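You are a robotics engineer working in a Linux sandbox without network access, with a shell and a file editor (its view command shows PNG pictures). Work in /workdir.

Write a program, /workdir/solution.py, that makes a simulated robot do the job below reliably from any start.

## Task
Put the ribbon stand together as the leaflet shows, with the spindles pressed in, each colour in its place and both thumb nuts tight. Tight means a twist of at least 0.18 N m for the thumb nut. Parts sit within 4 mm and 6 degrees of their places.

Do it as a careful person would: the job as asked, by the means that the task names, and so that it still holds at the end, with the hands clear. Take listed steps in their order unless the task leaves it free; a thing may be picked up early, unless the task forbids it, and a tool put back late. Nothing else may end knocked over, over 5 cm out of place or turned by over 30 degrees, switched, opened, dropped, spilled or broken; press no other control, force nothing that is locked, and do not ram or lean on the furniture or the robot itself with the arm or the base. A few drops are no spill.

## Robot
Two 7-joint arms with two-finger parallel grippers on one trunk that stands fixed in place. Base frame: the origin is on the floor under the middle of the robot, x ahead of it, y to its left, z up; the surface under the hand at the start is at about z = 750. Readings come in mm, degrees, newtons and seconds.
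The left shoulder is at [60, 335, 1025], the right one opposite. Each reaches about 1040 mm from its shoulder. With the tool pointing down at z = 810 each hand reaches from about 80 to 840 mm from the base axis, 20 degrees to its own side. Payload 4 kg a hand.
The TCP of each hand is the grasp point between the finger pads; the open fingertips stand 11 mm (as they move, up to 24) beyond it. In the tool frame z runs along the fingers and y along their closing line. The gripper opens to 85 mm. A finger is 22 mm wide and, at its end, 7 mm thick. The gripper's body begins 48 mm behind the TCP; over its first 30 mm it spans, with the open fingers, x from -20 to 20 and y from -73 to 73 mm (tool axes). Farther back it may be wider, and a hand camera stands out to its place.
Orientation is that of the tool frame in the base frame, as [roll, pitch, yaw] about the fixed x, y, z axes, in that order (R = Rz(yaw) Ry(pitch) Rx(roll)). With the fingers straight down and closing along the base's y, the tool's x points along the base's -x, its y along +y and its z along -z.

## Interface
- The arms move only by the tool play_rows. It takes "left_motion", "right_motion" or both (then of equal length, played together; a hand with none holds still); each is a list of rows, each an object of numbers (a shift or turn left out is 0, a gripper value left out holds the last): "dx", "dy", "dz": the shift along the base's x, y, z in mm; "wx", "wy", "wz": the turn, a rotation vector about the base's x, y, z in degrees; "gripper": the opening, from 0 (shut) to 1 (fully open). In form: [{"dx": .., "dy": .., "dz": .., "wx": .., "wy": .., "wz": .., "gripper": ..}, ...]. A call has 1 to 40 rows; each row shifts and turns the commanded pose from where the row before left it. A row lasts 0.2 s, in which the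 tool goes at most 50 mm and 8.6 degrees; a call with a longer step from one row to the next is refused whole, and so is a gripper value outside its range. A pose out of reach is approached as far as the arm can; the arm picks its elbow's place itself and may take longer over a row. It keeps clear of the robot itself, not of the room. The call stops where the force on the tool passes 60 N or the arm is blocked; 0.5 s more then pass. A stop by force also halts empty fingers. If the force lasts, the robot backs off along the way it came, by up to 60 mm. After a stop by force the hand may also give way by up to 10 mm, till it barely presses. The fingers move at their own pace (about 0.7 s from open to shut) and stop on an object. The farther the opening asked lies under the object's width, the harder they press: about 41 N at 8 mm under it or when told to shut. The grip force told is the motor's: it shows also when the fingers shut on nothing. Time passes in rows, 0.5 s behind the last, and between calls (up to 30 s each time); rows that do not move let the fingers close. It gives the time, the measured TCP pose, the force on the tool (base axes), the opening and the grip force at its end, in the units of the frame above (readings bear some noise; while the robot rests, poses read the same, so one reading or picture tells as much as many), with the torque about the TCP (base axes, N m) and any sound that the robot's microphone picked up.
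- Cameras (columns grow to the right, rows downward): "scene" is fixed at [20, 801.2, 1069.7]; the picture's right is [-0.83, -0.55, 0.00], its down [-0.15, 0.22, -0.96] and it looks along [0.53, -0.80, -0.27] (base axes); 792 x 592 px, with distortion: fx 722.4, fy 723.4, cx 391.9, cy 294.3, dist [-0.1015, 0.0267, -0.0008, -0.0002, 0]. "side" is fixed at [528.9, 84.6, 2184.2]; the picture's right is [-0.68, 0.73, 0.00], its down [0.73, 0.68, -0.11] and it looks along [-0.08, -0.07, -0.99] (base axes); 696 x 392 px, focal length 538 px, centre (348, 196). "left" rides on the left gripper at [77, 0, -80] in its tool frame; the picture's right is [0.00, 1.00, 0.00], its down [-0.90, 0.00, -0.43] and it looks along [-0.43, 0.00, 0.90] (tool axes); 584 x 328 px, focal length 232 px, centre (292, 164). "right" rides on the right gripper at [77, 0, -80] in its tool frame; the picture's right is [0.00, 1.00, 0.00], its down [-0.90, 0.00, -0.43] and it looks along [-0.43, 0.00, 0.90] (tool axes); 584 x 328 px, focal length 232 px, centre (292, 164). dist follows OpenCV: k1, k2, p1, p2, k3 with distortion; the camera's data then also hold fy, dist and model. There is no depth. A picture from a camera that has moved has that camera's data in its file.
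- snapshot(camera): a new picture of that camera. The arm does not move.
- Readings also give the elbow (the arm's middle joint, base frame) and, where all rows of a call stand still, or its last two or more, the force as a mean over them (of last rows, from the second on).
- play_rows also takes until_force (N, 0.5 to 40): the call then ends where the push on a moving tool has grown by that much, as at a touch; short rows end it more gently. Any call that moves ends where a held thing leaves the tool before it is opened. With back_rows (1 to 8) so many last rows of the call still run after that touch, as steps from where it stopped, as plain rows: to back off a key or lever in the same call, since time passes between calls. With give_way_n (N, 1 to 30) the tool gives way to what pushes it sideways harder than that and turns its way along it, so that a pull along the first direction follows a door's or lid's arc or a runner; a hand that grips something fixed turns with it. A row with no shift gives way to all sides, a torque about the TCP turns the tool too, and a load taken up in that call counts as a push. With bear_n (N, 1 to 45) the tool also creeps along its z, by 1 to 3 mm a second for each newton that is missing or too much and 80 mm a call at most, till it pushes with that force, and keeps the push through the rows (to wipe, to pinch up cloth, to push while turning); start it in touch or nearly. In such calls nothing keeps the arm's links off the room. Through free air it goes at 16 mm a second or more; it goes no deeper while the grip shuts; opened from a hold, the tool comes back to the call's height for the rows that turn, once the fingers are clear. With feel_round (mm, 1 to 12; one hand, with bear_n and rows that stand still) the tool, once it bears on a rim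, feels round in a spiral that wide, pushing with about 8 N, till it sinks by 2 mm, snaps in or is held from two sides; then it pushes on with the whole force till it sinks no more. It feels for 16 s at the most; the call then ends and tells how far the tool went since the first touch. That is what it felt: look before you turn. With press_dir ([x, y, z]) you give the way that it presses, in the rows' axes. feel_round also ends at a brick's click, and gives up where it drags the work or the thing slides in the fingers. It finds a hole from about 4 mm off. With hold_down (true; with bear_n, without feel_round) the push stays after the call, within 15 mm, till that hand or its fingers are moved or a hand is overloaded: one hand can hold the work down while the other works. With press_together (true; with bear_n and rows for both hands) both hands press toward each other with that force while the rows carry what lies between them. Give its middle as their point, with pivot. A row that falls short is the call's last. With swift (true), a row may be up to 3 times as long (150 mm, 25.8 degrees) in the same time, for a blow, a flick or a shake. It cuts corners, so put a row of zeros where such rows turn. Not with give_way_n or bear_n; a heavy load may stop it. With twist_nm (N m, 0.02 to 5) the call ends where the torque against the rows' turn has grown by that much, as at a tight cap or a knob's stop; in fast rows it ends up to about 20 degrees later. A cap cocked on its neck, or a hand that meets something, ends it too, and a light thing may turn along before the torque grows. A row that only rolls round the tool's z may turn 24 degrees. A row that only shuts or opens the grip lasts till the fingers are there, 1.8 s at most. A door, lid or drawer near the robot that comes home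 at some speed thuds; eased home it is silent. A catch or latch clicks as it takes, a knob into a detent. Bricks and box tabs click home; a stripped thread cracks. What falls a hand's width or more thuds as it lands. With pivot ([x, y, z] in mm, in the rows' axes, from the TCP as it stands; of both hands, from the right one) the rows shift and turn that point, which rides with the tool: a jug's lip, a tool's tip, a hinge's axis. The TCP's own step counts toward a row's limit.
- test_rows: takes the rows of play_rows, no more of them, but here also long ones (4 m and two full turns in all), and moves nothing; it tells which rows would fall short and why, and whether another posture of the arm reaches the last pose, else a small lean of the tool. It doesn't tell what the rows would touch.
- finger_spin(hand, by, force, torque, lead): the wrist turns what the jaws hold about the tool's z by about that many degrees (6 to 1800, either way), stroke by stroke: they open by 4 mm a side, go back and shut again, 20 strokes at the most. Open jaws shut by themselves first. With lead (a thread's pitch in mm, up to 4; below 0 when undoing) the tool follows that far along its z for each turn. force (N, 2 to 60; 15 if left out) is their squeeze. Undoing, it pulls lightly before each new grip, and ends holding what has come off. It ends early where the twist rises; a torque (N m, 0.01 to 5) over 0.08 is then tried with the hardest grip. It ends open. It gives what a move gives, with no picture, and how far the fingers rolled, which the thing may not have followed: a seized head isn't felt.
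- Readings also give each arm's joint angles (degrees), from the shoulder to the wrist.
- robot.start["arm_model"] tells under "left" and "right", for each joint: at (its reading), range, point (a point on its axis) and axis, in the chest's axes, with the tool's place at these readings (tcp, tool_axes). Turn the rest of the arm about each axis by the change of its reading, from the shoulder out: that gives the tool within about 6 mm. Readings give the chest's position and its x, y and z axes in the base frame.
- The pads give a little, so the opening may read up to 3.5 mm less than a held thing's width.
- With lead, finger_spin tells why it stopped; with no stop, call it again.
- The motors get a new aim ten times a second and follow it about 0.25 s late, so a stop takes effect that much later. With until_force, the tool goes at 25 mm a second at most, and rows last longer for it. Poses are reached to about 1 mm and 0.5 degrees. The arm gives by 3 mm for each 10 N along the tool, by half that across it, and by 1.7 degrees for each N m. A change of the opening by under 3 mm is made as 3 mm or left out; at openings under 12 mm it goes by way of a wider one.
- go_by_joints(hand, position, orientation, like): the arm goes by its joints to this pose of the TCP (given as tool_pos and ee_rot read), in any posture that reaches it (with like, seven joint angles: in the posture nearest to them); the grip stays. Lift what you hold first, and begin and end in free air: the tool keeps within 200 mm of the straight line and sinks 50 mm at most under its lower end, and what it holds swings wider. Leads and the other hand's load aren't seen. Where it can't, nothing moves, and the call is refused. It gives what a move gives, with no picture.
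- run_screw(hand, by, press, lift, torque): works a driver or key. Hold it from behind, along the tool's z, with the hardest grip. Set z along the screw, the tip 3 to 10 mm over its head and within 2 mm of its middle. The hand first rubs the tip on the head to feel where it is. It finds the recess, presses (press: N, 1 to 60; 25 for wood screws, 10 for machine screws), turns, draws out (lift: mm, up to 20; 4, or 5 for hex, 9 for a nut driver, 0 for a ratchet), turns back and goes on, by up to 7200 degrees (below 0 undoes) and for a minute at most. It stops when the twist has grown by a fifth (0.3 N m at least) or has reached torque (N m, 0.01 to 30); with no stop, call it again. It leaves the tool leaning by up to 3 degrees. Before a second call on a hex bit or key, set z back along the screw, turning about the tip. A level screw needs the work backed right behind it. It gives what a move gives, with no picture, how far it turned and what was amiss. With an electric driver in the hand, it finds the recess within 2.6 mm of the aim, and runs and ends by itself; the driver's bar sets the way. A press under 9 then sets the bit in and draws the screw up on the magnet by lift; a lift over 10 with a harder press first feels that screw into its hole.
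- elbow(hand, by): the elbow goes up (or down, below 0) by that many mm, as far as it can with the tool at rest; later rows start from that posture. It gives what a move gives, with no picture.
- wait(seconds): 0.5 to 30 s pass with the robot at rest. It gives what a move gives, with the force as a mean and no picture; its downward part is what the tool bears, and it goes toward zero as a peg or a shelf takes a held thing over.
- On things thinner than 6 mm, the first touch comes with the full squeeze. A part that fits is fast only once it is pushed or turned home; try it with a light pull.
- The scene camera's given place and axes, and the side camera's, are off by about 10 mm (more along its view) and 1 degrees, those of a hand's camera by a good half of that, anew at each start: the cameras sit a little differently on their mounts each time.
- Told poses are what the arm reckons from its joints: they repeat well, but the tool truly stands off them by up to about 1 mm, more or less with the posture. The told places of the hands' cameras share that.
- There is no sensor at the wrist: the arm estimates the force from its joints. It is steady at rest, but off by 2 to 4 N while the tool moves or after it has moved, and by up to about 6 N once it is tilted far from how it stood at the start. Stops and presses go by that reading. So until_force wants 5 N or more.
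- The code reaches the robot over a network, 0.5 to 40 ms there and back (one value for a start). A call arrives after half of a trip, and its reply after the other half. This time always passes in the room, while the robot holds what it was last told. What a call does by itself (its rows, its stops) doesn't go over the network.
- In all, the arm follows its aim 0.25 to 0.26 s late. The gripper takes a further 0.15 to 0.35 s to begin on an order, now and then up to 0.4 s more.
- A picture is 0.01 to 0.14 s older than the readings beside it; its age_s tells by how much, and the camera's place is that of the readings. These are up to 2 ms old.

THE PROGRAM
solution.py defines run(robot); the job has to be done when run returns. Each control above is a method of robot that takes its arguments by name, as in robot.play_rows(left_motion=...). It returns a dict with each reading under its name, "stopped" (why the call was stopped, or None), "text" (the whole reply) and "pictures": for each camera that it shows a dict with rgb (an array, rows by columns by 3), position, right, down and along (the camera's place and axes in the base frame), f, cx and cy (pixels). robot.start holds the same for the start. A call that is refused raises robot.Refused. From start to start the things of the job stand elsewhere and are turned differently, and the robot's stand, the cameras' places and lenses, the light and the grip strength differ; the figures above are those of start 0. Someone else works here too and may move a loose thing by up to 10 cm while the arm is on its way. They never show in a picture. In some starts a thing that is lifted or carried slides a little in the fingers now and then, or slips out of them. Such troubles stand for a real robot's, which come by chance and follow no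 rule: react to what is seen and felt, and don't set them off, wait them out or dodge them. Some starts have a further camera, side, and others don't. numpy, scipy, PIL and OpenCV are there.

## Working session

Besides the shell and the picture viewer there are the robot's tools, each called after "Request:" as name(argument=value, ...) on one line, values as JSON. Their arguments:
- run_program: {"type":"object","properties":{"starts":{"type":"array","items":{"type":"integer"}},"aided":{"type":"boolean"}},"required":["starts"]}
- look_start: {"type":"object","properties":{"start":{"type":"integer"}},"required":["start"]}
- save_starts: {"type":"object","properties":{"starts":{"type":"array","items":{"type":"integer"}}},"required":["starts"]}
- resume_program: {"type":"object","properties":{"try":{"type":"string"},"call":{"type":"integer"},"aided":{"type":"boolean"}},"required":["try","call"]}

Start 0 reads:
clock: 0.0
left_tool_pos: [437.4, 143.3, 1050.5]
left_ee_rot: [-179.9, 0.1, -180.0]
left_ft_force: [0.0, 0.0, 0.0]
left_torque: [0.0, 0.0, 0.0]
left_opening: 85.1
left_finger_force: 0.0
left_joint angles: [3.8, 18.5, -31.0, 86.3, 9.6, 77.7, 144.5]
left_elbow: [189.9, 327.9, 1425.2]
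right_tool_pos: [497.9, -374.1, 1069.7]
right_ee_rot: [-180.0, 0.1, 180.0]
right_ft_force: [0.0, 0.0, 0.0]
right_torque: [0.0, 0.0, 0.0]
right_opening: 85.1
right_finger_force: 0.0
right_joint angles: [37.1, 27.5, 69.3, 82.2, -25.7, 87.5, -149.0]
right_elbow: [224.9, -217.1, 1395.0]
chest position: [0.2, 0.1, 1024.9]
chest axes: [[1.0, -0.0002, 0.0], [0.0002, 1.0, 0.0], [0.0, 0.0, 1.0]]
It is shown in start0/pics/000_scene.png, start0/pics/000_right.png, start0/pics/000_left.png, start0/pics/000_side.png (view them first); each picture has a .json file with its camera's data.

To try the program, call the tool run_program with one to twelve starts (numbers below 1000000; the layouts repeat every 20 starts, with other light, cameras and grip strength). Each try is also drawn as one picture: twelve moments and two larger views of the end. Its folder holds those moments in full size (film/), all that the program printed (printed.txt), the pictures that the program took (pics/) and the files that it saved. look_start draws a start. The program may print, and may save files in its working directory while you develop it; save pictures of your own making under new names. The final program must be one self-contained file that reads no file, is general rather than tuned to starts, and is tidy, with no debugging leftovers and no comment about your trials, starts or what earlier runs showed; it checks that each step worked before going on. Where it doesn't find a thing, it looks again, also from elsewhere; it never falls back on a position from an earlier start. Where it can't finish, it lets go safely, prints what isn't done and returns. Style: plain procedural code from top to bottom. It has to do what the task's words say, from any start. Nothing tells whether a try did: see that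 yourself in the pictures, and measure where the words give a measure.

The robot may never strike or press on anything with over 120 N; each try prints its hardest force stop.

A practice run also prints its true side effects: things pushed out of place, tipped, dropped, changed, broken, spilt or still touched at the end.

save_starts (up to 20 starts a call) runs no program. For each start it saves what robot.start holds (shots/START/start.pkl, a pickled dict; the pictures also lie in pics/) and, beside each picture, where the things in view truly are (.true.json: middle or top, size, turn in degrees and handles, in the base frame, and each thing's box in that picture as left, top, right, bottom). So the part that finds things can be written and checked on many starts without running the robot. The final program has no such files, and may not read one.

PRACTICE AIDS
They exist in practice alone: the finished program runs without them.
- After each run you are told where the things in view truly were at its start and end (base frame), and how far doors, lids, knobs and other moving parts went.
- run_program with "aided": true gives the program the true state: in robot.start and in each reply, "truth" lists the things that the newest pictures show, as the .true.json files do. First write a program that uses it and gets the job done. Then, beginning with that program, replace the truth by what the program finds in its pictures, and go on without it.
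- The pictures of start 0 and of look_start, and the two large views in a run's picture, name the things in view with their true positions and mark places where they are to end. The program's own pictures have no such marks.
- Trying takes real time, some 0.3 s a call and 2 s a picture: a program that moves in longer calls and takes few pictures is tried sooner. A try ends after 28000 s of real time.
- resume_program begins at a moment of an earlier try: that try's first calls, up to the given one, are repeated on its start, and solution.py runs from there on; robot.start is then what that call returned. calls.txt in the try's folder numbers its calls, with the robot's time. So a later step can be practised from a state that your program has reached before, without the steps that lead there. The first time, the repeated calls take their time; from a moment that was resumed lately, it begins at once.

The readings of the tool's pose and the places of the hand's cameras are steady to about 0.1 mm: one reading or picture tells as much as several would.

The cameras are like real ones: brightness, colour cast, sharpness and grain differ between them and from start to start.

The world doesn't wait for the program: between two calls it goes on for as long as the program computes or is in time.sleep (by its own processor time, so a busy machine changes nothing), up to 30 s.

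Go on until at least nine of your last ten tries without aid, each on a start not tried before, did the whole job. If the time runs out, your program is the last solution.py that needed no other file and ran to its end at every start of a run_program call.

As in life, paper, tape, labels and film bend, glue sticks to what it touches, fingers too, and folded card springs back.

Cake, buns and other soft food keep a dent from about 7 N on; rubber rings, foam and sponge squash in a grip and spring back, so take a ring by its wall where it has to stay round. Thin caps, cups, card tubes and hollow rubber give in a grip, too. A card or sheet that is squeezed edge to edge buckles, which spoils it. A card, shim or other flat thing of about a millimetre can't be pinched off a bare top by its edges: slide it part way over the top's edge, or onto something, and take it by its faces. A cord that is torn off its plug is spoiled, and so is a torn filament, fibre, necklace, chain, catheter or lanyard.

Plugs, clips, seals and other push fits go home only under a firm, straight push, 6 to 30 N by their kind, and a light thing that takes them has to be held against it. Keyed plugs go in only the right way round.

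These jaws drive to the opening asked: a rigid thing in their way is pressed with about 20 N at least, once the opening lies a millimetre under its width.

```bash
cd /workdir; ls -laR . | head -60; nproc; python3 -c "import cv2, numpy, scipy; print(cv2.__version__, numpy.__version__, scipy.__version__)"; cat start0/pics/*.json
```

```text
.:
total 16
drwxr-xr-x  4 agent agent 4096 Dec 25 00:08 .
drwxr-xr-x 22 root  root  4096 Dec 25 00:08 ..
drwxr-xr-x  2 agent agent 4096 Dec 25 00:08 pics
drwxr-xr-x  3 agent agent 4096 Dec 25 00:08 start0

./pics:
total 8
drwxr-xr-x 2 agent agent 4096 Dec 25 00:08 .
drwxr-xr-x 4 agent agent 4096 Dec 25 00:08 ..

./start0:
total 12
drwxr-xr-x 3 agent agent 4096 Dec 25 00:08 .
drwxr-xr-x 4 agent agent 4096 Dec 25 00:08 ..
drwxr-xr-x 2 agent agent 4096 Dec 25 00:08 pics

./start0/pics:
total 1824
drwxr-xr-x 2 agent agent   4096 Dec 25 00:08 .
drwxr-xr-x 3 agent agent   4096 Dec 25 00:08 ..
-rw-r--r-- 1 agent agent    191 Jan  1  1970 000_left.json
-rw-r--r-- 1 agent agent 321510 Jan  1  1970 000_left.png
-rw-r--r-- 1 agent agent    192 Jan  1  1970 000_right.json
-rw-r--r-- 1 agent agent 324681 Jan  1  1970 000_right.png
-rw-r--r-- 1 agent agent    272 Jan  1  1970 000_scene.json
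-rw-r--r-- 1 agent agent 659157 Jan  1  1970 000_scene.png
-rw-r--r-- 1 agent agent    195 Jan  1  1970 000_side.json
-rw-r--r-- 1 agent agent 530232 Jan  1  1970 000_side.png
2
4.12.0 2.3.5 1.16.1
{"position": [359.8, 142.6, 1130.2], "right": [0.0007, 1.0, 0.0], "down": [0.9016, -0.0007, 0.4325], "along": [0.4325, -0.0003, -0.9016], "f": 231.7, "cx": 292.0, "cy": 164.0, "age_s": 0.041}{"position": [420.9, -372.5, 1148.9], "right": [0.001, 1.0, 0.0012], "down": [0.9013, -0.0015, 0.4331], "along": [0.4331, 0.0007, -0.9013], "f": 231.7, "cx": 292.0, "cy": 164.0, "age_s": 0.04}{"position": [20.0, 801.2, 1069.7], "right": [-0.834, -0.5518, 0.0], "down": [-0.1462, 0.221, -0.9642], "along": [0.532, -0.8042, -0.265], "f": 722.4, "cx": 391.9, "cy": 294.3, "fy": 723.4, "dist": [-0.1015, 0.0267, -0.0008, -0.0002, 0], "model": "radial", "age_s": 0.022}{"position": [528.9, 84.6, 2184.2], "right": [-0.6807, 0.7326, 0.0], "down": [0.7282, 0.6767, -0.1088], "along": [-0.0797, -0.0741, -0.9941], "f": 538.5, "cx": 348.0, "cy": 196.0, "age_s": 0.032}
```

View /workdir/start0/pics/000_scene.png

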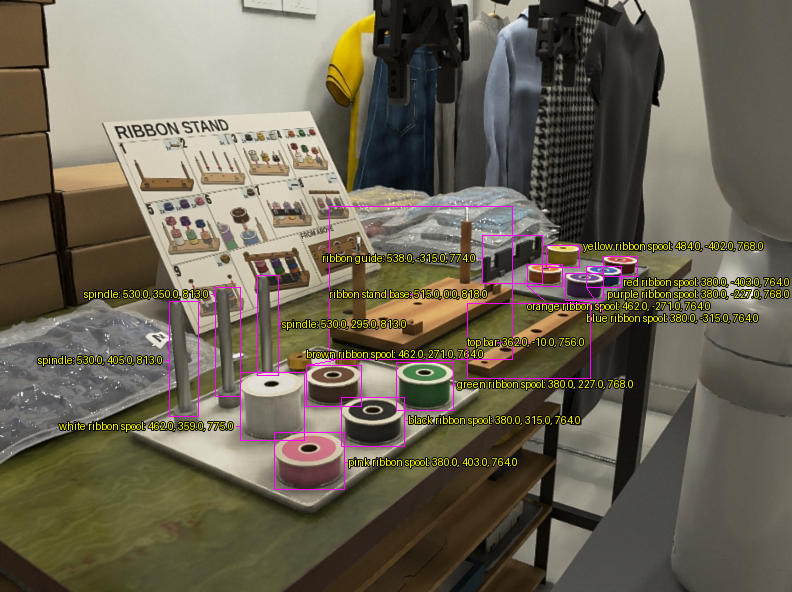

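View /workdir/start0/pics/000_right.png

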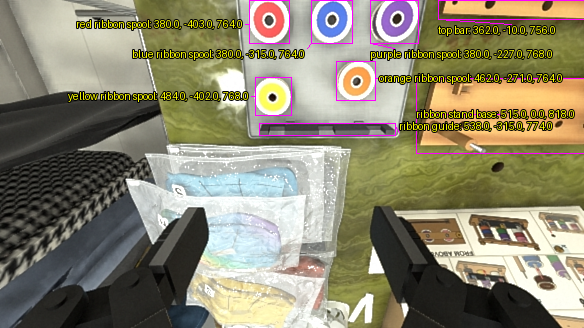

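View /workdir/start0/pics/000_left.png

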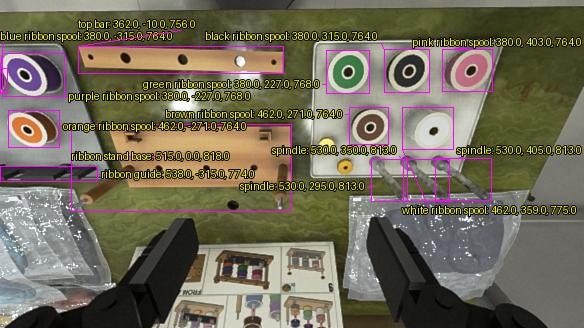

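View /workdir/start0/pics/000_side.png

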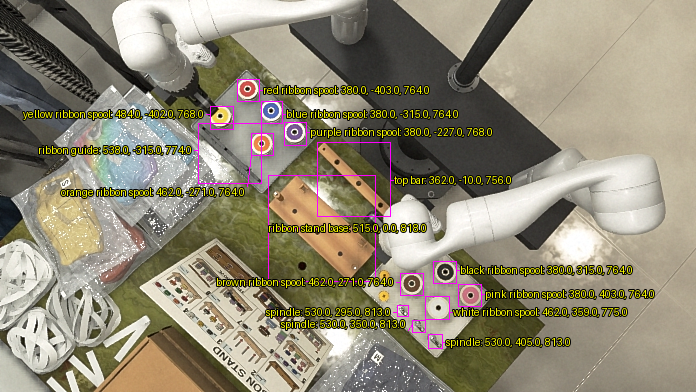

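Request:
save_starts(starts=[0,1,2,3,4,5,6,7,8,9,10,11,12,13,14,15,16,17,18,19])

```text
shots/0: start.pkl, pics/000_scene.true.json, pics/000_right.true.json, pics/000_left.true.json, pics/000_side.true.json
shots/1: start.pkl, pics/000_scene.true.json, pics/000_right.true.json, pics/000_left.true.json, pics/000_side.true.json
shots/2: start.pkl, pics/000_scene.true.json, pics/000_right.true.json, pics/000_left.true.json, pics/000_side.true.json
shots/3: start.pkl, pics/000_scene.true.json, pics/000_right.true.json, pics/000_left.true.json, pics/000_side.true.json
shots/4: start.pkl, pics/000_scene.true.json, pics/000_right.true.json, pics/000_left.true.json, pics/000_side.true.json
shots/5: start.pkl, pics/000_scene.true.json, pics/000_right.true.json, pics/000_left.true.json, pics/000_side.true.json
shots/6: start.pkl, pics/000_scene.true.json, pics/000_right.true.json, pics/000_left.true.json, pics/000_side.true.json
shots/7: start.pkl, pics/000_scene.true.json, pics/000_right.true.json, pics/000_left.true.json, pics/000_side.true.json
shots/8: start.pkl, pics/000_scene.true.json, pics/000_right.true.json, pics/000_left.true.json, pics/000_side.true.json
shots/9: start.pkl, pics/000_scene.true.json, pics/000_right.true.json, pics/000_left.true.json, pics/000_side.true.json
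shots/10: start.pkl, pics/000_scene.true.json, pics/000_right.true.json, pics/000_left.true.json, pics/000_side.true.json
shots/11: start.pkl, pics/000_scene.true.json, pics/000_right.true.json, pics/000_left.true.json, pics/000_side.true.json
shots/12: start.pkl, pics/000_scene.true.json, pics/000_right.true.json, pics/000_left.true.json, pics/000_side.true.json
shots/13: start.pkl, pics/000_scene.true.json, pics/000_right.true.json, pics/000_left.true.json, pics/000_side.true.json
shots/14: start.pkl, pics/000_scene.true.json, pics/000_right.true.json, pics/000_left.true.json, pics/000_side.true.json
shots/15: start.pkl, pics/000_scene.true.json, pics/000_right.true.json, pics/000_left.true.json, pics/000_side.true.json
shots/16: start.pkl, pics/000_scene.true.json, pics/000_right.true.json, pics/000_left.true.json, pics/000_side.true.json
shots/17: start.pkl, pics/000_scene.true.json, pics/000_right.true.json, pics/000_left.true.json, pics/000_side.true.json
shots/18: start.pkl, pics/000_scene.true.json, pics/000_right.true.json, pics/000_left.true.json, pics/000_side.true.json
shots/19: start.pkl, pics/000_scene.true.json, pics/000_right.true.json, pics/000_left.true.json, pics/000_side.true.json
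```

```bash
cd /workdir; ls shots/0/pics; cat shots/0/pics/000_side.true.json; echo; python3 -c "
import pickle
d=pickle.load(open('shots/0/start.pkl','rb'))
for k,v in d.items():
    if k=='pictures':
        for c,p in v.items(): print(c,{a:(b.shape if a=='rgb' else b) for a,b in p.items()})
    else: print(k,repr(v))
"
```

```text
000_left.json
000_left.png
000_left.true.json
000_right.json
000_right.png
000_right.true.json
000_scene.json
000_scene.png
000_scene.true.json
000_side.json
000_side.png
000_side.true.json
{"time_s": 0.0, "things": [{"name": "ribbon stand base", "centre": [515.0, 0.0, 818.0], "size": [290.0, 110.0, 137.0], "yaw": -90.0, "tilt": 0, "foot_top_z": [750.0, 887.0], "box": [268, 175, 375, 281]}, {"name": "white ribbon spool", "centre": [462.0, 359.0, 775.0], "size": [56.0, 56.0, 42.0], "yaw": -90.0, "tilt": 0, "foot_top_z": [754.0, 796.0], "box": [425, 296, 449, 319]}, {"name": "red ribbon spool", "centre": [380.0, -403.0, 764.0], "size": [56.0, 56.0, 21.0], "yaw": -90.0, "tilt": 0, "foot_top_z": [754.0, 775.0], "box": [237, 79, 259, 101]}, {"name": "pink ribbon spool", "centre": [380.0, 403.0, 764.0], "size": [56.0, 56.0, 21.0], "yaw": -90.0, "tilt": 0, "foot_top_z": [754.0, 775.0], "box": [458, 284, 481, 306]}, {"name": "yellow ribbon spool", "centre": [484.0, -402.0, 768.0], "size": [56.0, 56.0, 28.0], "yaw": 109.0, "tilt": 0, "foot_top_z": [754.0, 782.0], "box": [210, 106, 233, 129]}, {"name": "green ribbon spool", "centre": [380.0, 227.0, 768.0], "size": [56.0, 56.0, 28.0], "yaw": -90.0, "tilt": 0, "foot_top_z": [754.0, 782.0]}, {"name": "purple ribbon spool", "centre": [380.0, -227.0, 768.0], "size": [56.0, 56.0, 28.0], "yaw": -90.0, "tilt": 0, "foot_top_z": [754.0, 782.0], "box": [284, 122, 306, 145]}, {"name": "black ribbon spool", "centre":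 [380.0, 315.0, 764.0], "size": [56.0, 56.0, 21.0], "yaw": -90.0, "tilt": 0, "foot_top_z": [754.0, 775.0], "box": [433, 261, 456, 283]}, {"name": "orange ribbon spool", "centre": [462.0, -271.0, 764.0], "size": [56.0, 56.0, 21.0], "yaw": -90.0, "tilt": 0, "foot_top_z": [754.0, 775.0], "box": [251, 133, 273, 155]}, {"name": "blue ribbon spool", "centre": [380.0, -315.0, 764.0], "size": [56.0, 56.0, 21.0], "yaw": -90.0, "tilt": 0, "foot_top_z": [754.0, 775.0], "box": [261, 101, 282, 123]}, {"name": "brown ribbon spool", "centre": [462.0, 271.0, 764.0], "size": [56.0, 56.0, 21.0], "yaw": -90.0, "tilt": 0, "foot_top_z": [754.0, 775.0], "box": [400, 273, 423, 295]}, {"name": "ribbon guide", "centre": [538.0, -315.0, 774.0], "size": [220.0, 8.0, 40.0], "yaw": -90.0, "tilt": 0, "foot_top_z": [754.0, 794.0], "box": [198, 123, 261, 183]}, {"name": "top bar", "centre": [362.0, -10.0, 756.0], "size": [290.0, 28.0, 12.0], "yaw": -92.0, "tilt": 0, "foot_top_z": [750.0, 762.0], "box": [317, 142, 390, 216]}, {"name": "spindle", "centre": [530.0, 405.0, 813.0], "size": [22.0, 22.0, 119.0], "yaw": -90.0, "tilt": 0, "foot_top_z": [754.0, 873.0], "box": [428, 334, 442, 348]}, {"name": "spindle", "centre": [530.0, 350.0, 813.0], "size": [22.0, 22.0, 119.0], "yaw": -90.0, "tilt": 0, "foot_top_z": [754.0, 873.0], "box": [412, 320, 425, 332]}, {"name": "spindle", "centre": [530.0, 295.0, 813.0], "size": [22.0, 22.0, 119.0], "yaw": -90.0, "tilt": 0, "foot_top_z": [754.0, 873.0], "box": [397, 305, 408, 316]}]}
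stopped None
text 'clock: 0.0\nleft_tool_pos: [437.4, 143.3, 1050.5]\nleft_ee_rot: [-179.9, 0.1, -180.0]\nleft_ft_force: [0.0, 0.0, 0.0]\nleft_torque: [0.0, 0.0, 0.0]\nleft_opening: 85.1\nleft_finger_force: 0.0\nleft_joint angles: [3.8, 18.5, -31.0, 86.3, 9.6, 77.7, 144.5]\nleft_elbow: [189.9, 327.9, 1425.2]\nright_tool_pos: [497.9, -374.1, 1069.7]\nright_ee_rot: [-180.0, 0.1, 180.0]\nright_ft_force: [0.0, 0.0, 0.0]\nright_torque: [0.0, 0.0, 0.0]\nright_opening: 85.1\nright_finger_force: 0.0\nright_joint angles: [37.1, 27.5, 69.3, 82.2, -25.7, 87.5, -149.0]\nright_elbow: [224.9, -217.1, 1395.0]\nchest position: [0.2, 0.1, 1024.9]\nchest axes: [[1.0, -0.0002, 0.0], [0.0002, 1.0, 0.0], [0.0, 0.0, 1.0]]'
clock 0.0
left_tool_pos [437.4, 143.3, 1050.5]
left_ee_rot [-179.9, 0.1, -180.0]
left_ft_force [0.0, 0.0, 0.0]
left_torque [0.0, 0.0, 0.0]
left_opening 85.1
left_finger_force 0.0
left_joint angles [3.8, 18.5, -31.0, 86.3, 9.6, 77.7, 144.5]
left_elbow [189.9, 327.9, 1425.2]
right_tool_pos [497.9, -374.1, 1069.7]
right_ee_rot [-180.0, 0.1, 180.0]
right_ft_force [0.0, 0.0, 0.0]
right_torque [0.0, 0.0, 0.0]
right_opening 85.1
right_finger_force 0.0
right_joint angles [37.1, 27.5, 69.3, 82.2, -25.7, 87.5, -149.0]
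right_elbow [224.9, -217.1, 1395.0]
chest position [0.2, 0.1, 1024.9]
chest axes [[1.0, -0.0002, 0.0], [0.0002, 1.0, 0.0], [0.0, 0.0, 1.0]]
scene {'position': array([  20. ,  801.2, 1069.7]), 'right': array([-0.834 , -0.5518,  0.    ]), 'down': array([-0.1462,  0.221 , -0.9642]), 'along': array([ 0.532 , -0.8042, -0.265 ]), 'f': 722.4, 'cx': 391.9, 'cy': 294.3, 'fy': 723.4, 'dist': array([-0.1015,  0.0267, -0.0008, -0.0002,  0.    ]), 'model': 'radial', 'age_s': 0.022, 'rgb': (592, 792, 3)}
right {'position': array([ 420.9, -372.5, 1148.9]), 'right': array([0.001 , 1.    , 0.0012]), 'down': array([ 0.9013, -0.0015,  0.4331]), 'along': array([ 4.331e-01,  7.000e-04, -9.013e-01]), 'f': 231.7, 'cx': 292.0, 'cy': 164.0, 'age_s': 0.04, 'rgb': (328, 584, 3)}
left {'position': array([ 359.8,  142.6, 1130.2]), 'right': array([7.e-04, 1.e+00, 0.e+00]), 'down': array([ 9.016e-01, -7.000e-04,  4.325e-01]), 'along': array([ 4.325e-01, -3.000e-04, -9.016e-01]), 'f': 231.7, 'cx': 292.0, 'cy': 164.0, 'age_s': 0.041, 'rgb': (328, 584, 3)}
side {'position': array([ 528.9,   84.6, 2184.2]), 'right': array([-0.6807,  0.7326,  0.    ]), 'down': array([ 0.7282,  0.6767, -0.1088]), 'along': array([-0.0797, -0.0741, -0.9941]), 'f': 538.5, 'cx': 348.0, 'cy': 196.0, 'age_s': 0.032, 'rgb': (392, 696, 3)}
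arm_model {'left': {'at': [3.81, 18.47, -30.97, 86.35, 9.58, 77.75, 144.5], 'range': [[-175.0, 175.0], [-126.0, 126.0], [-175.0, 175.0], [2.0, 145.0], [-175.0, 175.0], [-117.0, 117.0], [-175.0, 175.0]], 'point': [[60.0, 330.0, -128.4], [60.4, 335.4, 0.0], [127.3, 337.3, 199.5], [190.3, 327.6, 400.1], [352.7, 204.0, 357.3], [436.9, 143.8, 335.0], [437.0, 143.4, 167.5]], 'axis': [[0.0, 0.0, -1.0], [0.0665, 0.9978, 0.0], [0.3161, -0.0211, 0.9485], [0.544, 0.8231, -0.163], [0.7959, -0.5677, -0.2106], [0.5806, 0.8142, -0.0004], [0.0011, -0.0012, -1.0]], 'slides': [False, False, False, False, False, False, False], 'tcp': [437.1, 143.3, 25.5], 'tool_axes': [[-1.0, -0.0001, -0.0011], [-0.0001, 1.0, -0.0012], [0.0011, -0.0012, -1.0]]}, 'right': {'at': [37.08, 27.53, 69.32, 82.25, -25.68, 87.49, -148.99], 'range': [[-175.0, 175.0], [-126.0, 126.0], [-175.0, 175.0], [2.0, 145.0], [-175.0, 175.0], [-117.0, 117.0], [-175.0, 175.0]], 'point': [[60.0, -330.0, -128.4], [63.2, -334.3, 0.0], [144.7, -280.7, 186.6], [225.1, -217.1, 370.4], [406.4, -319.5, 358.8], [497.2, -373.9, 354.4], [497.6, -373.8, 186.9]], 'axis': [[0.0, 0.0, 1.0], [-0.603, 0.7978, 0.0], [-0.3687, -0.2787, -0.8868], [0.449, 0.7819, -0.4324], [-0.8562, 0.5149, 0.0421], [0.5154, 0.857, 0.0007], [-0.0017, 0.0003, 1.0]], 'slides': [False, False, False, False, False, False, False], 'tcp': [497.8, -373.8, 44.9], 'tool_axes': [[-1.0, 0.0002, -0.0017], [0.0002, 1.0, -0.0003], [0.0017, -0.0003, -1.0]]}}
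```

```bash
cd /workdir; mkdir -p v; python3 -c "
import cv2,numpy as np
ims=[cv2.imread(f'shots/{i}/pics/000_scene.png') for i in range(20)]
print([i.shape for i in ims])
for k in range(0,20,4):
    a=[cv2.resize(i,(792,592)) for i in ims[k:k+4]]
    cv2.imwrite(f'v/scene{k}.png',np.vstack([np.hstack(a[:2]),np.hstack(a[2:])]))
"
```

```text
[(592, 792, 3), (592, 792, 3), (592, 792, 3), (592, 792, 3), (592, 792, 3), (592, 792, 3), (592, 792, 3), (592, 792, 3), (592, 792, 3), (592, 792, 3), (592, 792, 3), (592, 792, 3), (592, 792, 3), (592, 792, 3), (592, 792, 3), (592, 792, 3), (592, 792, 3), (592, 792, 3), (592, 792, 3), (592, 792, 3)]
```

View /workdir/v/scene0.png

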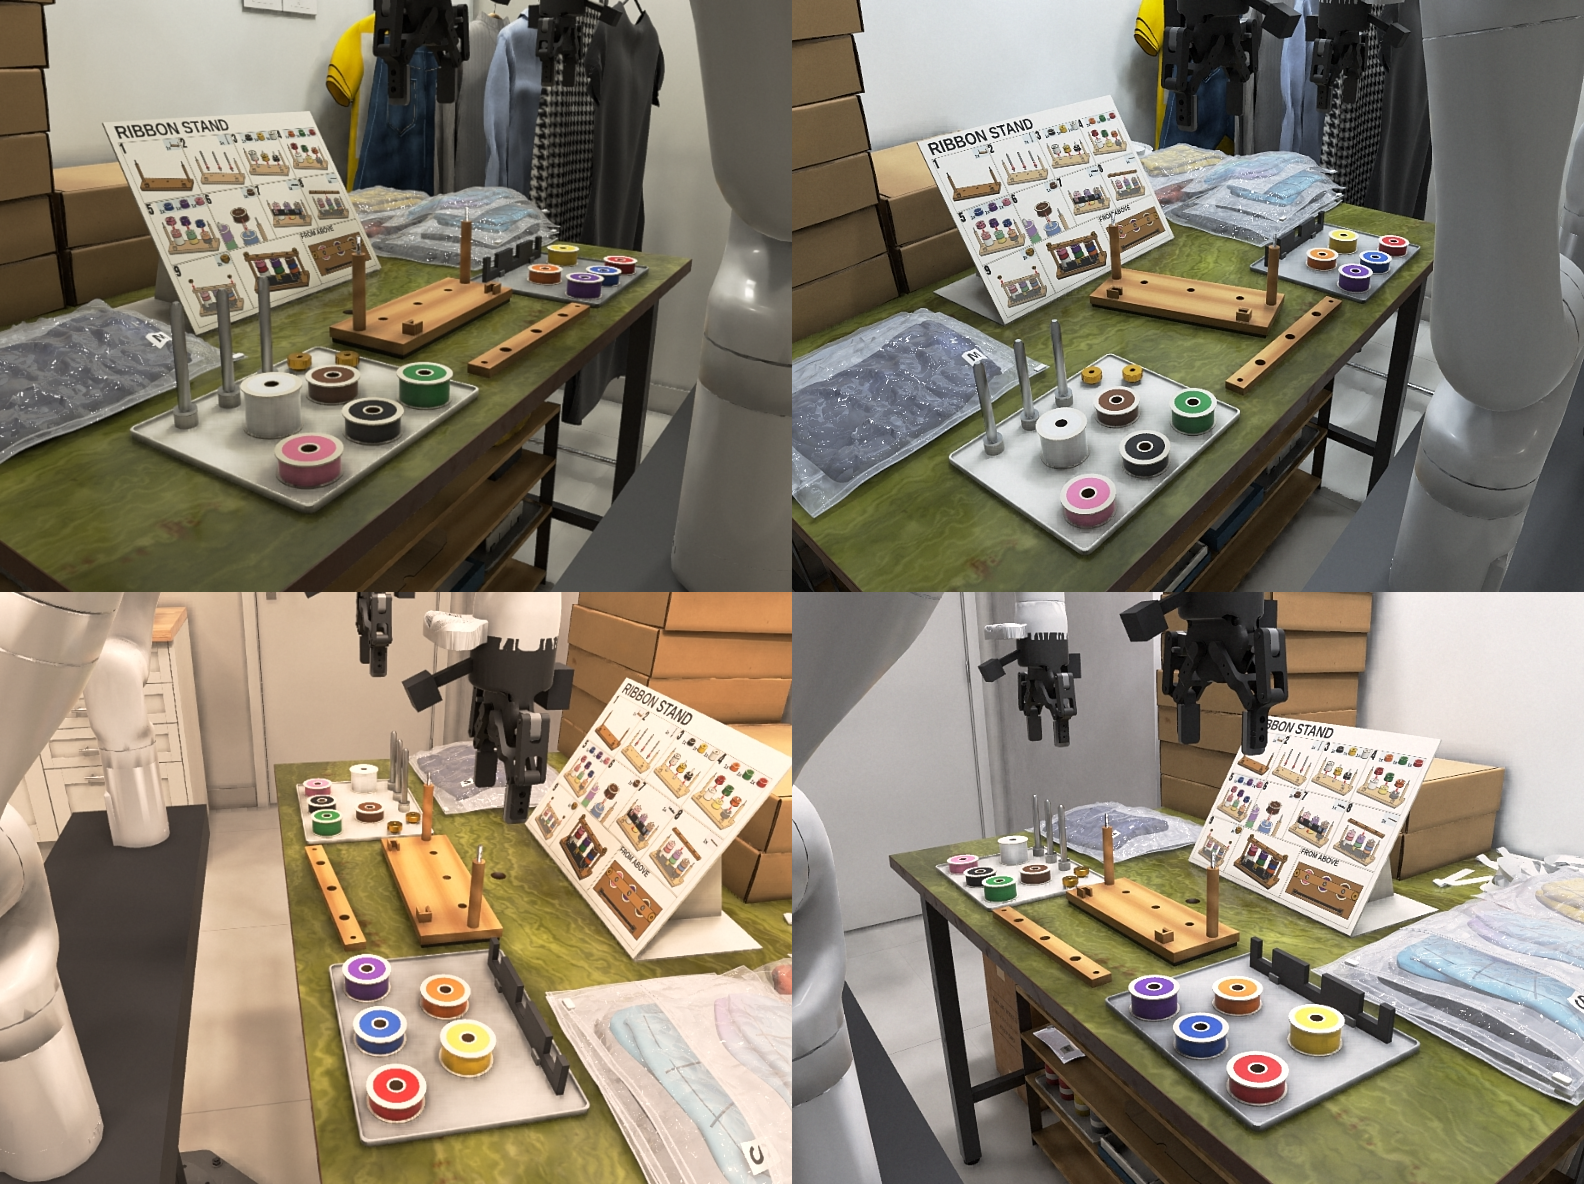

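```bash
cd /workdir; cat > tr.py <<'E'
import json,glob,pickle
def things(i):
    out={}
    for f in glob.glob(f'shots/{i}/pics/*.true.json'):
        for t in json.load(open(f))['things']:
            out[(t['name'],tuple(t['centre']))]=t
    return sorted(out.values(),key=lambda t:t['name'])
if __name__=='__main__':
  for i in range(20):
    d=pickle.load(open(f'shots/{i}/start.pkl','rb'))
    print(i,list(d['pictures']),d['left_tool_pos'],d['right_tool_pos'],d['chest position'], d['pictures']['scene']['position'])
    print('   ','; '.join(f"{t['name'].replace(' ribbon spool','').replace('ribbon ','')} {int(t['centre'][0])},{int(t['centre'][1])},{int(t['foot_top_z'][0])} h{int(t['size'][2])} y{int(t['yaw'])}" for t in things(i)))
E
python3 tr.py
```

```text
0 ['scene', 'right', 'left', 'side'] [437.4, 143.3, 1050.5] [497.9, -374.1, 1069.7] [0.2, 0.1, 1024.9] [  20.   801.2 1069.7]
    black 380,315,754 h21 y-90; blue 380,-315,754 h21 y-90; brown 462,271,754 h21 y-90; green 380,227,754 h28 y-90; orange 462,-271,754 h21 y-90; pink 380,403,754 h21 y-90; purple 380,-227,754 h28 y-90; red 380,-403,754 h21 y-90; guide 538,-315,754 h40 y-90; stand base 515,0,750 h137 y-90; spindle 530,405,754 h119 y-90; spindle 530,350,754 h119 y-90; spindle 530,295,754 h119 y-90; top bar 362,-10,750 h12 y-92; white 462,359,754 h42 y-90; yellow 484,-402,754 h28 y109
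1 ['scene', 'right', 'left', 'side'] [423.4, 179.5, 1096.5] [431.3, -161.8, 1054.9] [-0.1, -0.0, 1024.9] [   4.8  779.7 1247.5]
    black 380,365,754 h21 y-90; blue 375,-257,754 h21 y-90; brown 462,321,754 h21 y-90; green 380,277,754 h28 y-90; orange 456,-212,754 h21 y-90; pink 380,453,754 h21 y-90; purple 374,-169,754 h28 y-90; red 375,-345,754 h21 y-90; guide 533,-256,754 h40 y-90; stand base 562,48,750 h137 y-164; spindle 530,455,754 h119 y-90; spindle 530,400,754 h119 y-90; spindle 530,345,754 h119 y-90; top bar 375,50,750 h12 y-90; white 462,409,754 h42 y-90; yellow 457,-300,754 h28 y-90
2 ['scene', 'right', 'left', 'side'] [436.4, 144.9, 1064.0] [501.8, -207.4, 1006.1] [0.0, 0.1, 1024.9] [ 278.  -774.7 1237.4]
    black 380,365,754 h21 y-90; blue 379,-255,754 h21 y-90; brown 462,321,754 h21 y-90; green 380,277,754 h28 y-90; orange 461,-211,754 h21 y-90; pink 380,453,754 h21 y-90; purple 379,-167,754 h28 y-90; red 379,-343,754 h21 y-90; guide 537,-255,754 h40 y-90; stand base 515,50,750 h137 y-90; spindle 530,455,754 h119 y-90; spindle 530,400,754 h119 y-90; spindle 530,345,754 h119 y-90; top bar 364,60,750 h12 y-84; white 473,464,754 h42 y175; yellow 461,-299,754 h28 y-90
3 ['scene', 'right', 'left', 'side'] [513.2, 177.3, 1008.6] [460.4, -289.2, 1055.6] [0.0, 0.0, 1024.7] [  44.8 -768.7 1126.6]
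    black 434,313,754 h21 y-90; blue 424,-309,754 h21 y-93; brown 516,269,754 h21 y-90; green 434,225,754 h28 y-90; orange 508,-269,754 h21 y-93; pink 435,401,754 h21 y-90; purple 428,-221,754 h28 y-93; red 420,-397,754 h21 y-93; guide 582,-316,754 h40 y-93; stand base 565,0,750 h137 y-90; spindle 585,402,754 h119 y-90; spindle 585,347,754 h119 y-90; spindle 584,292,754 h119 y-90; top bar 410,15,750 h12 y-88; white 532,396,754 h42 y93; yellow 519,-376,754 h28 y62
4 ['scene', 'right', 'left', 'side'] [466.9, 278.2, 1044.5] [512.6, -180.5, 1018.4] [-0.1, 0.1, 1024.7] [ 110.6 1007.4 1067.2]
    black 336,471,754 h21 y-92; blue 330,-165,754 h21 y-90; brown 416,424,754 h21 y-92; green 333,383,754 h28 y-92; orange 412,-121,754 h21 y-90; pink 339,559,754 h21 y-92; purple 330,-77,754 h28 y-90; red 330,-253,754 h21 y-90; guide 488,-165,754 h40 y-90; stand base 542,127,750 h137 y1; spindle 489,555,754 h119 y-92; spindle 487,500,754 h119 y-92; spindle 485,445,754 h119 y-92; top bar 321,137,750 h12 y-84; white 419,556,754 h42 y63; yellow 430,-249,754 h28 y-45
5 ['scene', 'right', 'left', 'side'] [449.9, 94.8, 1032.8] [458.2, -292.0, 1064.4] [0.1, 0.0, 1024.9] [ 105.4 -808.8 1167.2]
    black 386,320,754 h21 y-90; blue 380,-315,754 h21 y-90; brown 468,276,754 h21 y-90; green 386,232,754 h28 y-90; orange 462,-271,754 h21 y-90; pink 386,408,754 h21 y-90; purple 380,-227,754 h28 y-90; red 380,-403,754 h21 y-90; guide 538,-315,754 h40 y-90; stand base 515,0,750 h137 y-90; spindle 536,410,754 h119 y-90; spindle 536,355,754 h119 y-90; spindle 536,300,754 h119 y-90; top bar 362,-16,750 h12 y-94; white 468,364,754 h42 y-90; yellow 454,-372,754 h28 y100
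6 ['scene', 'right', 'left', 'side'] [513.9, 178.1, 1004.1] [481.9, -252.0, 1080.9] [-0.1, 0.0, 1024.8] [ 113.4 -683.8 1184.8]
    black 530,365,754 h21 y-90; blue 530,-265,754 h21 y-90; brown 612,321,754 h21 y-90; green 530,277,754 h28 y-90; orange 612,-221,754 h21 y-90; pink 521,454,754 h21 y-36; purple 530,-177,754 h28 y-90; red 530,-353,754 h21 y-90; guide 688,-265,754 h40 y-90; stand base 665,50,750 h137 y-90; spindle 680,455,754 h119 y-90; spindle 680,400,754 h119 y-90; spindle 680,345,754 h119 y-90; top bar 523,56,750 h12 y-88; white 617,453,754 h42 y-113; yellow 602,-318,754 h28 y8
7 ['scene', 'right', 'left', 'side'] [532.4, 107.4, 1023.6] [490.4, -234.5, 1018.7] [0.1, -0.0, 1024.8] [ 313.3  841.3 1176.9]
    black 480,315,754 h21 y-90; blue 472,-312,754 h21 y-90; brown 562,271,754 h21 y-90; green 480,227,754 h28 y-90; orange 554,-268,754 h21 y-90; pink 480,403,754 h21 y-90; purple 473,-224,754 h28 y-90; red 472,-400,754 h21 y-90; guide 630,-313,754 h40 y-90; stand base 615,0,750 h137 y-90; spindle 630,405,754 h119 y-90; spindle 630,350,754 h119 y-90; spindle 630,295,754 h119 y-90; top bar 483,-12,750 h12 y-91; white 562,359,754 h42 y-90; yellow 554,-356,754 h28 y-90
8 ['scene', 'right', 'left', 'side'] [466.7, 278.9, 1067.0] [421.7, -184.3, 1070.0] [0.1, 0.0, 1024.7] [ 230.6  889.6 1251.2]
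    black 480,415,754 h21 y-90; blue 480,-215,754 h21 y-90; brown 562,371,754 h21 y-90; green 480,327,754 h28 y-90; orange 562,-171,754 h21 y-90; pink 480,503,754 h21 y-90; purple 480,-127,754 h28 y-90; red 480,-303,754 h21 y-90; guide 638,-215,754 h40 y-90; stand base 615,100,750 h137 y-90; spindle 630,505,754 h119 y-90; spindle 630,450,754 h119 y-90; spindle 630,395,754 h119 y-90; top bar 466,83,750 h12 y-86; white 562,459,754 h42 y-90; yellow 570,-280,754 h28 y-35
9 ['scene', 'right', 'left', 'side'] [480.8, 252.9, 1057.8] [436.0, -147.6, 1048.1] [0.2, 0.1, 1024.9] [ 356.4 -727.  1272.3]
    black 430,415,754 h21 y-90; blue 430,-215,754 h21 y-90; brown 512,371,754 h21 y-90; green 430,327,754 h28 y-90; orange 512,-171,754 h21 y-90; pink 430,503,754 h21 y-90; purple 430,-127,754 h28 y-90; red 430,-303,754 h21 y-90; guide 588,-215,754 h40 y-90; stand base 565,100,750 h137 y-90; spindle 580,505,754 h119 y-90; spindle 580,450,754 h119 y-90; spindle 580,395,754 h119 y-90; top bar 425,100,750 h12 y-90; white 512,459,754 h42 y-90; yellow 512,-259,754 h28 y-90
10 ['scene', 'right', 'left', 'side'] [502.4, 205.4, 1046.9] [511.5, -183.2, 1040.9] [-0.2, 0.1, 1024.8] [ 211.9  939.4 1090.9]
    black 480,415,754 h21 y-90; blue 476,-221,754 h21 y-92; brown 562,371,754 h21 y-90; green 480,327,754 h28 y-90; orange 559,-179,754 h21 y-92; pink 480,503,754 h21 y-90; purple 478,-133,754 h28 y-92; red 473,-309,754 h21 y-92; guide 634,-226,754 h40 y-92; stand base 615,100,750 h137 y-90; spindle 630,505,754 h119 y-90; spindle 630,450,754 h119 y-90; spindle 630,395,754 h119 y-90; top bar 457,109,750 h12 y-92; white 562,459,754 h42 y-90; yellow 556,-267,754 h28 y-92
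11 ['scene', 'right', 'left', 'side'] [449.3, 96.8, 1041.0] [457.9, -293.3, 1040.6] [0.0, -0.1, 1024.6] [  205.7 -1183.4  1180.9]
    black 480,315,754 h21 y-90; blue 480,-315,754 h21 y-90; brown 562,271,754 h21 y-90; green 480,227,754 h28 y-90; orange 562,-271,754 h21 y-90; pink 480,403,754 h21 y-90; purple 480,-227,754 h28 y-90; red 480,-403,754 h21 y-90; guide 638,-315,754 h40 y-90; stand base 678,13,750 h137 y-177; spindle 630,405,754 h119 y-90; spindle 630,350,754 h119 y-90; spindle 630,295,754 h119 y-90; top bar 461,5,750 h12 y-91; white 562,359,754 h42 y-90; yellow 562,-359,754 h28 y-90
12 ['scene', 'right', 'left', 'side'] [524.4, 344.2, 1009.9] [445.9, -114.4, 1093.8] [0.0, -0.0, 1024.8] [ 242.7  933.5 1243.6]
    black 539,481,754 h21 y-87; blue 525,-173,754 h21 y-90; brown 612,421,754 h21 y-90; green 530,377,754 h28 y-90; orange 607,-129,754 h21 y-90; pink 530,553,754 h21 y-90; purple 525,-85,754 h28 y-90; red 525,-261,754 h21 y-90; guide 683,-173,754 h40 y-90; stand base 665,150,750 h137 y-90; spindle 680,555,754 h119 y-90; spindle 680,500,754 h119 y-90; spindle 680,445,754 h119 y-90; top bar 519,137,750 h12 y-91; white 612,509,754 h42 y-90; yellow 603,-251,754 h28 y-11
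13 ['scene', 'right', 'left', 'side'] [511.9, 181.9, 1005.3] [500.3, -211.0, 1048.4] [-0.1, -0.1, 1024.9] [  23.7  781.2 1071.3]
    black 480,365,754 h21 y-90; blue 480,-265,754 h21 y-90; brown 562,321,754 h21 y-90; green 480,277,754 h28 y-90; orange 562,-221,754 h21 y-90; pink 480,453,754 h21 y-90; purple 480,-177,754 h28 y-90; red 480,-353,754 h21 y-90; guide 638,-265,754 h40 y-90; stand base 685,37,750 h137 y168; spindle 630,455,754 h119 y-90; spindle 630,400,754 h119 y-90; spindle 630,345,754 h119 y-90; top bar 463,34,750 h12 y-89; white 562,409,754 h42 y-90; yellow 560,-351,754 h28 y113
14 ['scene', 'right', 'left', 'side'] [429.8, 163.9, 1093.2] [496.0, -222.4, 1029.3] [-0.1, -0.0, 1024.7] [ 425.3  935.1 1070.7]
    black 538,361,754 h21 y-89; blue 530,-265,754 h21 y-90; brown 621,318,754 h21 y-89; green 540,273,754 h28 y-89; orange 612,-221,754 h21 y-90; pink 537,449,754 h21 y-89; purple 530,-177,754 h28 y-90; red 530,-353,754 h21 y-90; guide 688,-265,754 h40 y-90; stand base 665,50,750 h137 y-90; spindle 686,453,754 h119 y-89; spindle 687,398,754 h119 y-89; spindle 688,343,754 h119 y-89; top bar 511,36,750 h12 y-90; white 624,455,754 h42 y-174; yellow 635,-331,754 h28 y-2
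15 ['scene', 'right', 'left', 'side'] [526.6, 135.4, 1009.0] [483.9, -248.5, 1011.2] [0.1, 0.0, 1024.8] [  171.9 -1188.   1108.9]
    black 482,320,754 h21 y-92; blue 480,-315,754 h21 y-90; brown 562,272,754 h21 y-92; green 479,232,754 h28 y-92; orange 562,-271,754 h21 y-90; pink 486,407,754 h21 y-92; purple 480,-227,754 h28 y-90; red 480,-403,754 h21 y-90; guide 638,-315,754 h40 y-90; stand base 615,0,750 h137 y-90; spindle 636,404,754 h119 y-92; spindle 634,349,754 h119 y-92; spindle 631,294,754 h119 y-92; top bar 457,8,750 h12 y81; white 566,360,754 h42 y-92; yellow 573,-366,754 h28 y71
16 ['scene', 'right', 'left', 'side'] [472.6, 268.0, 1018.6] [421.6, -183.3, 1095.1] [0.1, -0.0, 1024.8] [ 309.4 -743.4 1141.3]
    black 530,415,754 h21 y-90; blue 530,-215,754 h21 y-90; brown 612,371,754 h21 y-90; green 530,327,754 h28 y-90; orange 612,-171,754 h21 y-90; pink 530,503,754 h21 y-90; purple 530,-127,754 h28 y-90; red 530,-303,754 h21 y-90; guide 688,-215,754 h40 y-90; stand base 665,100,750 h137 y-90; spindle 680,505,754 h119 y-90; spindle 680,450,754 h119 y-90; spindle 680,395,754 h119 y-90; top bar 515,101,750 h12 y-90; white 612,459,754 h42 y-90; yellow 620,-305,754 h28 y-165
17 ['scene', 'right', 'left', 'side'] [411.8, 205.2, 1091.5] [432.2, -155.2, 1085.7] [-0.0, 0.1, 1024.8] [ 245.7 -764.3 1103. ]
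    black 430,415,754 h21 y-90; blue 430,-215,754 h21 y-90; brown 512,371,754 h21 y-90; green 430,327,754 h28 y-90; orange 512,-171,754 h21 y-90; pink 430,503,754 h21 y-90; purple 430,-127,754 h28 y-90; red 430,-303,754 h21 y-90; guide 588,-215,754 h40 y-90; stand base 565,100,750 h137 y-90; spindle 580,505,754 h119 y-90; spindle 580,450,754 h119 y-90; spindle 580,395,754 h119 y-90; top bar 430,82,750 h12 y-89; white 512,459,754 h42 y-90; yellow 509,-285,754 h28 y-173
18 ['scene', 'right', 'left', 'side'] [451.7, 85.0, 1033.7] [467.7, -276.7, 1098.8] [-0.1, -0.0, 1024.8] [ -18.8 -755.1 1062.3]
    black 430,315,754 h21 y-90; blue 430,-315,754 h21 y-90; brown 512,271,754 h21 y-90; green 430,227,754 h28 y-90; orange 512,-271,754 h21 y-90; pink 430,403,754 h21 y-90; purple 430,-227,754 h28 y-90; red 430,-403,754 h21 y-90; guide 588,-315,754 h40 y-90; stand base 565,0,750 h137 y-90; spindle 580,405,754 h119 y-90; spindle 580,350,754 h119 y-90; spindle 580,295,754 h119 y-90; top bar 431,-18,750 h12 y-93; white 513,380,754 h42 y41; yellow 518,-387,754 h28 y173
19 ['scene', 'right', 'left', 'side'] [405.3, 217.0, 1101.9] [451.7, -87.1, 1075.4] [0.0, -0.0, 1024.8] [ 209.6  920.1 1298.2]
    black 480,465,754 h21 y-90; blue 480,-165,754 h21 y-90; brown 562,421,754 h21 y-90; green 480,377,754 h28 y-90; orange 562,-121,754 h21 y-90; pink 480,553,754 h21 y-90; purple 480,-77,754 h28 y-90; red 480,-253,754 h21 y-90; guide 638,-165,754 h40 y-90; stand base 615,150,750 h137 y-90; spindle 630,555,754 h119 y-90; spindle 630,500,754 h119 y-90; spindle 630,445,754 h119 y-90; top bar 471,147,750 h12 y-86; white 575,564,754 h42 y-84; yellow 572,-242,754 h28 y141
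```

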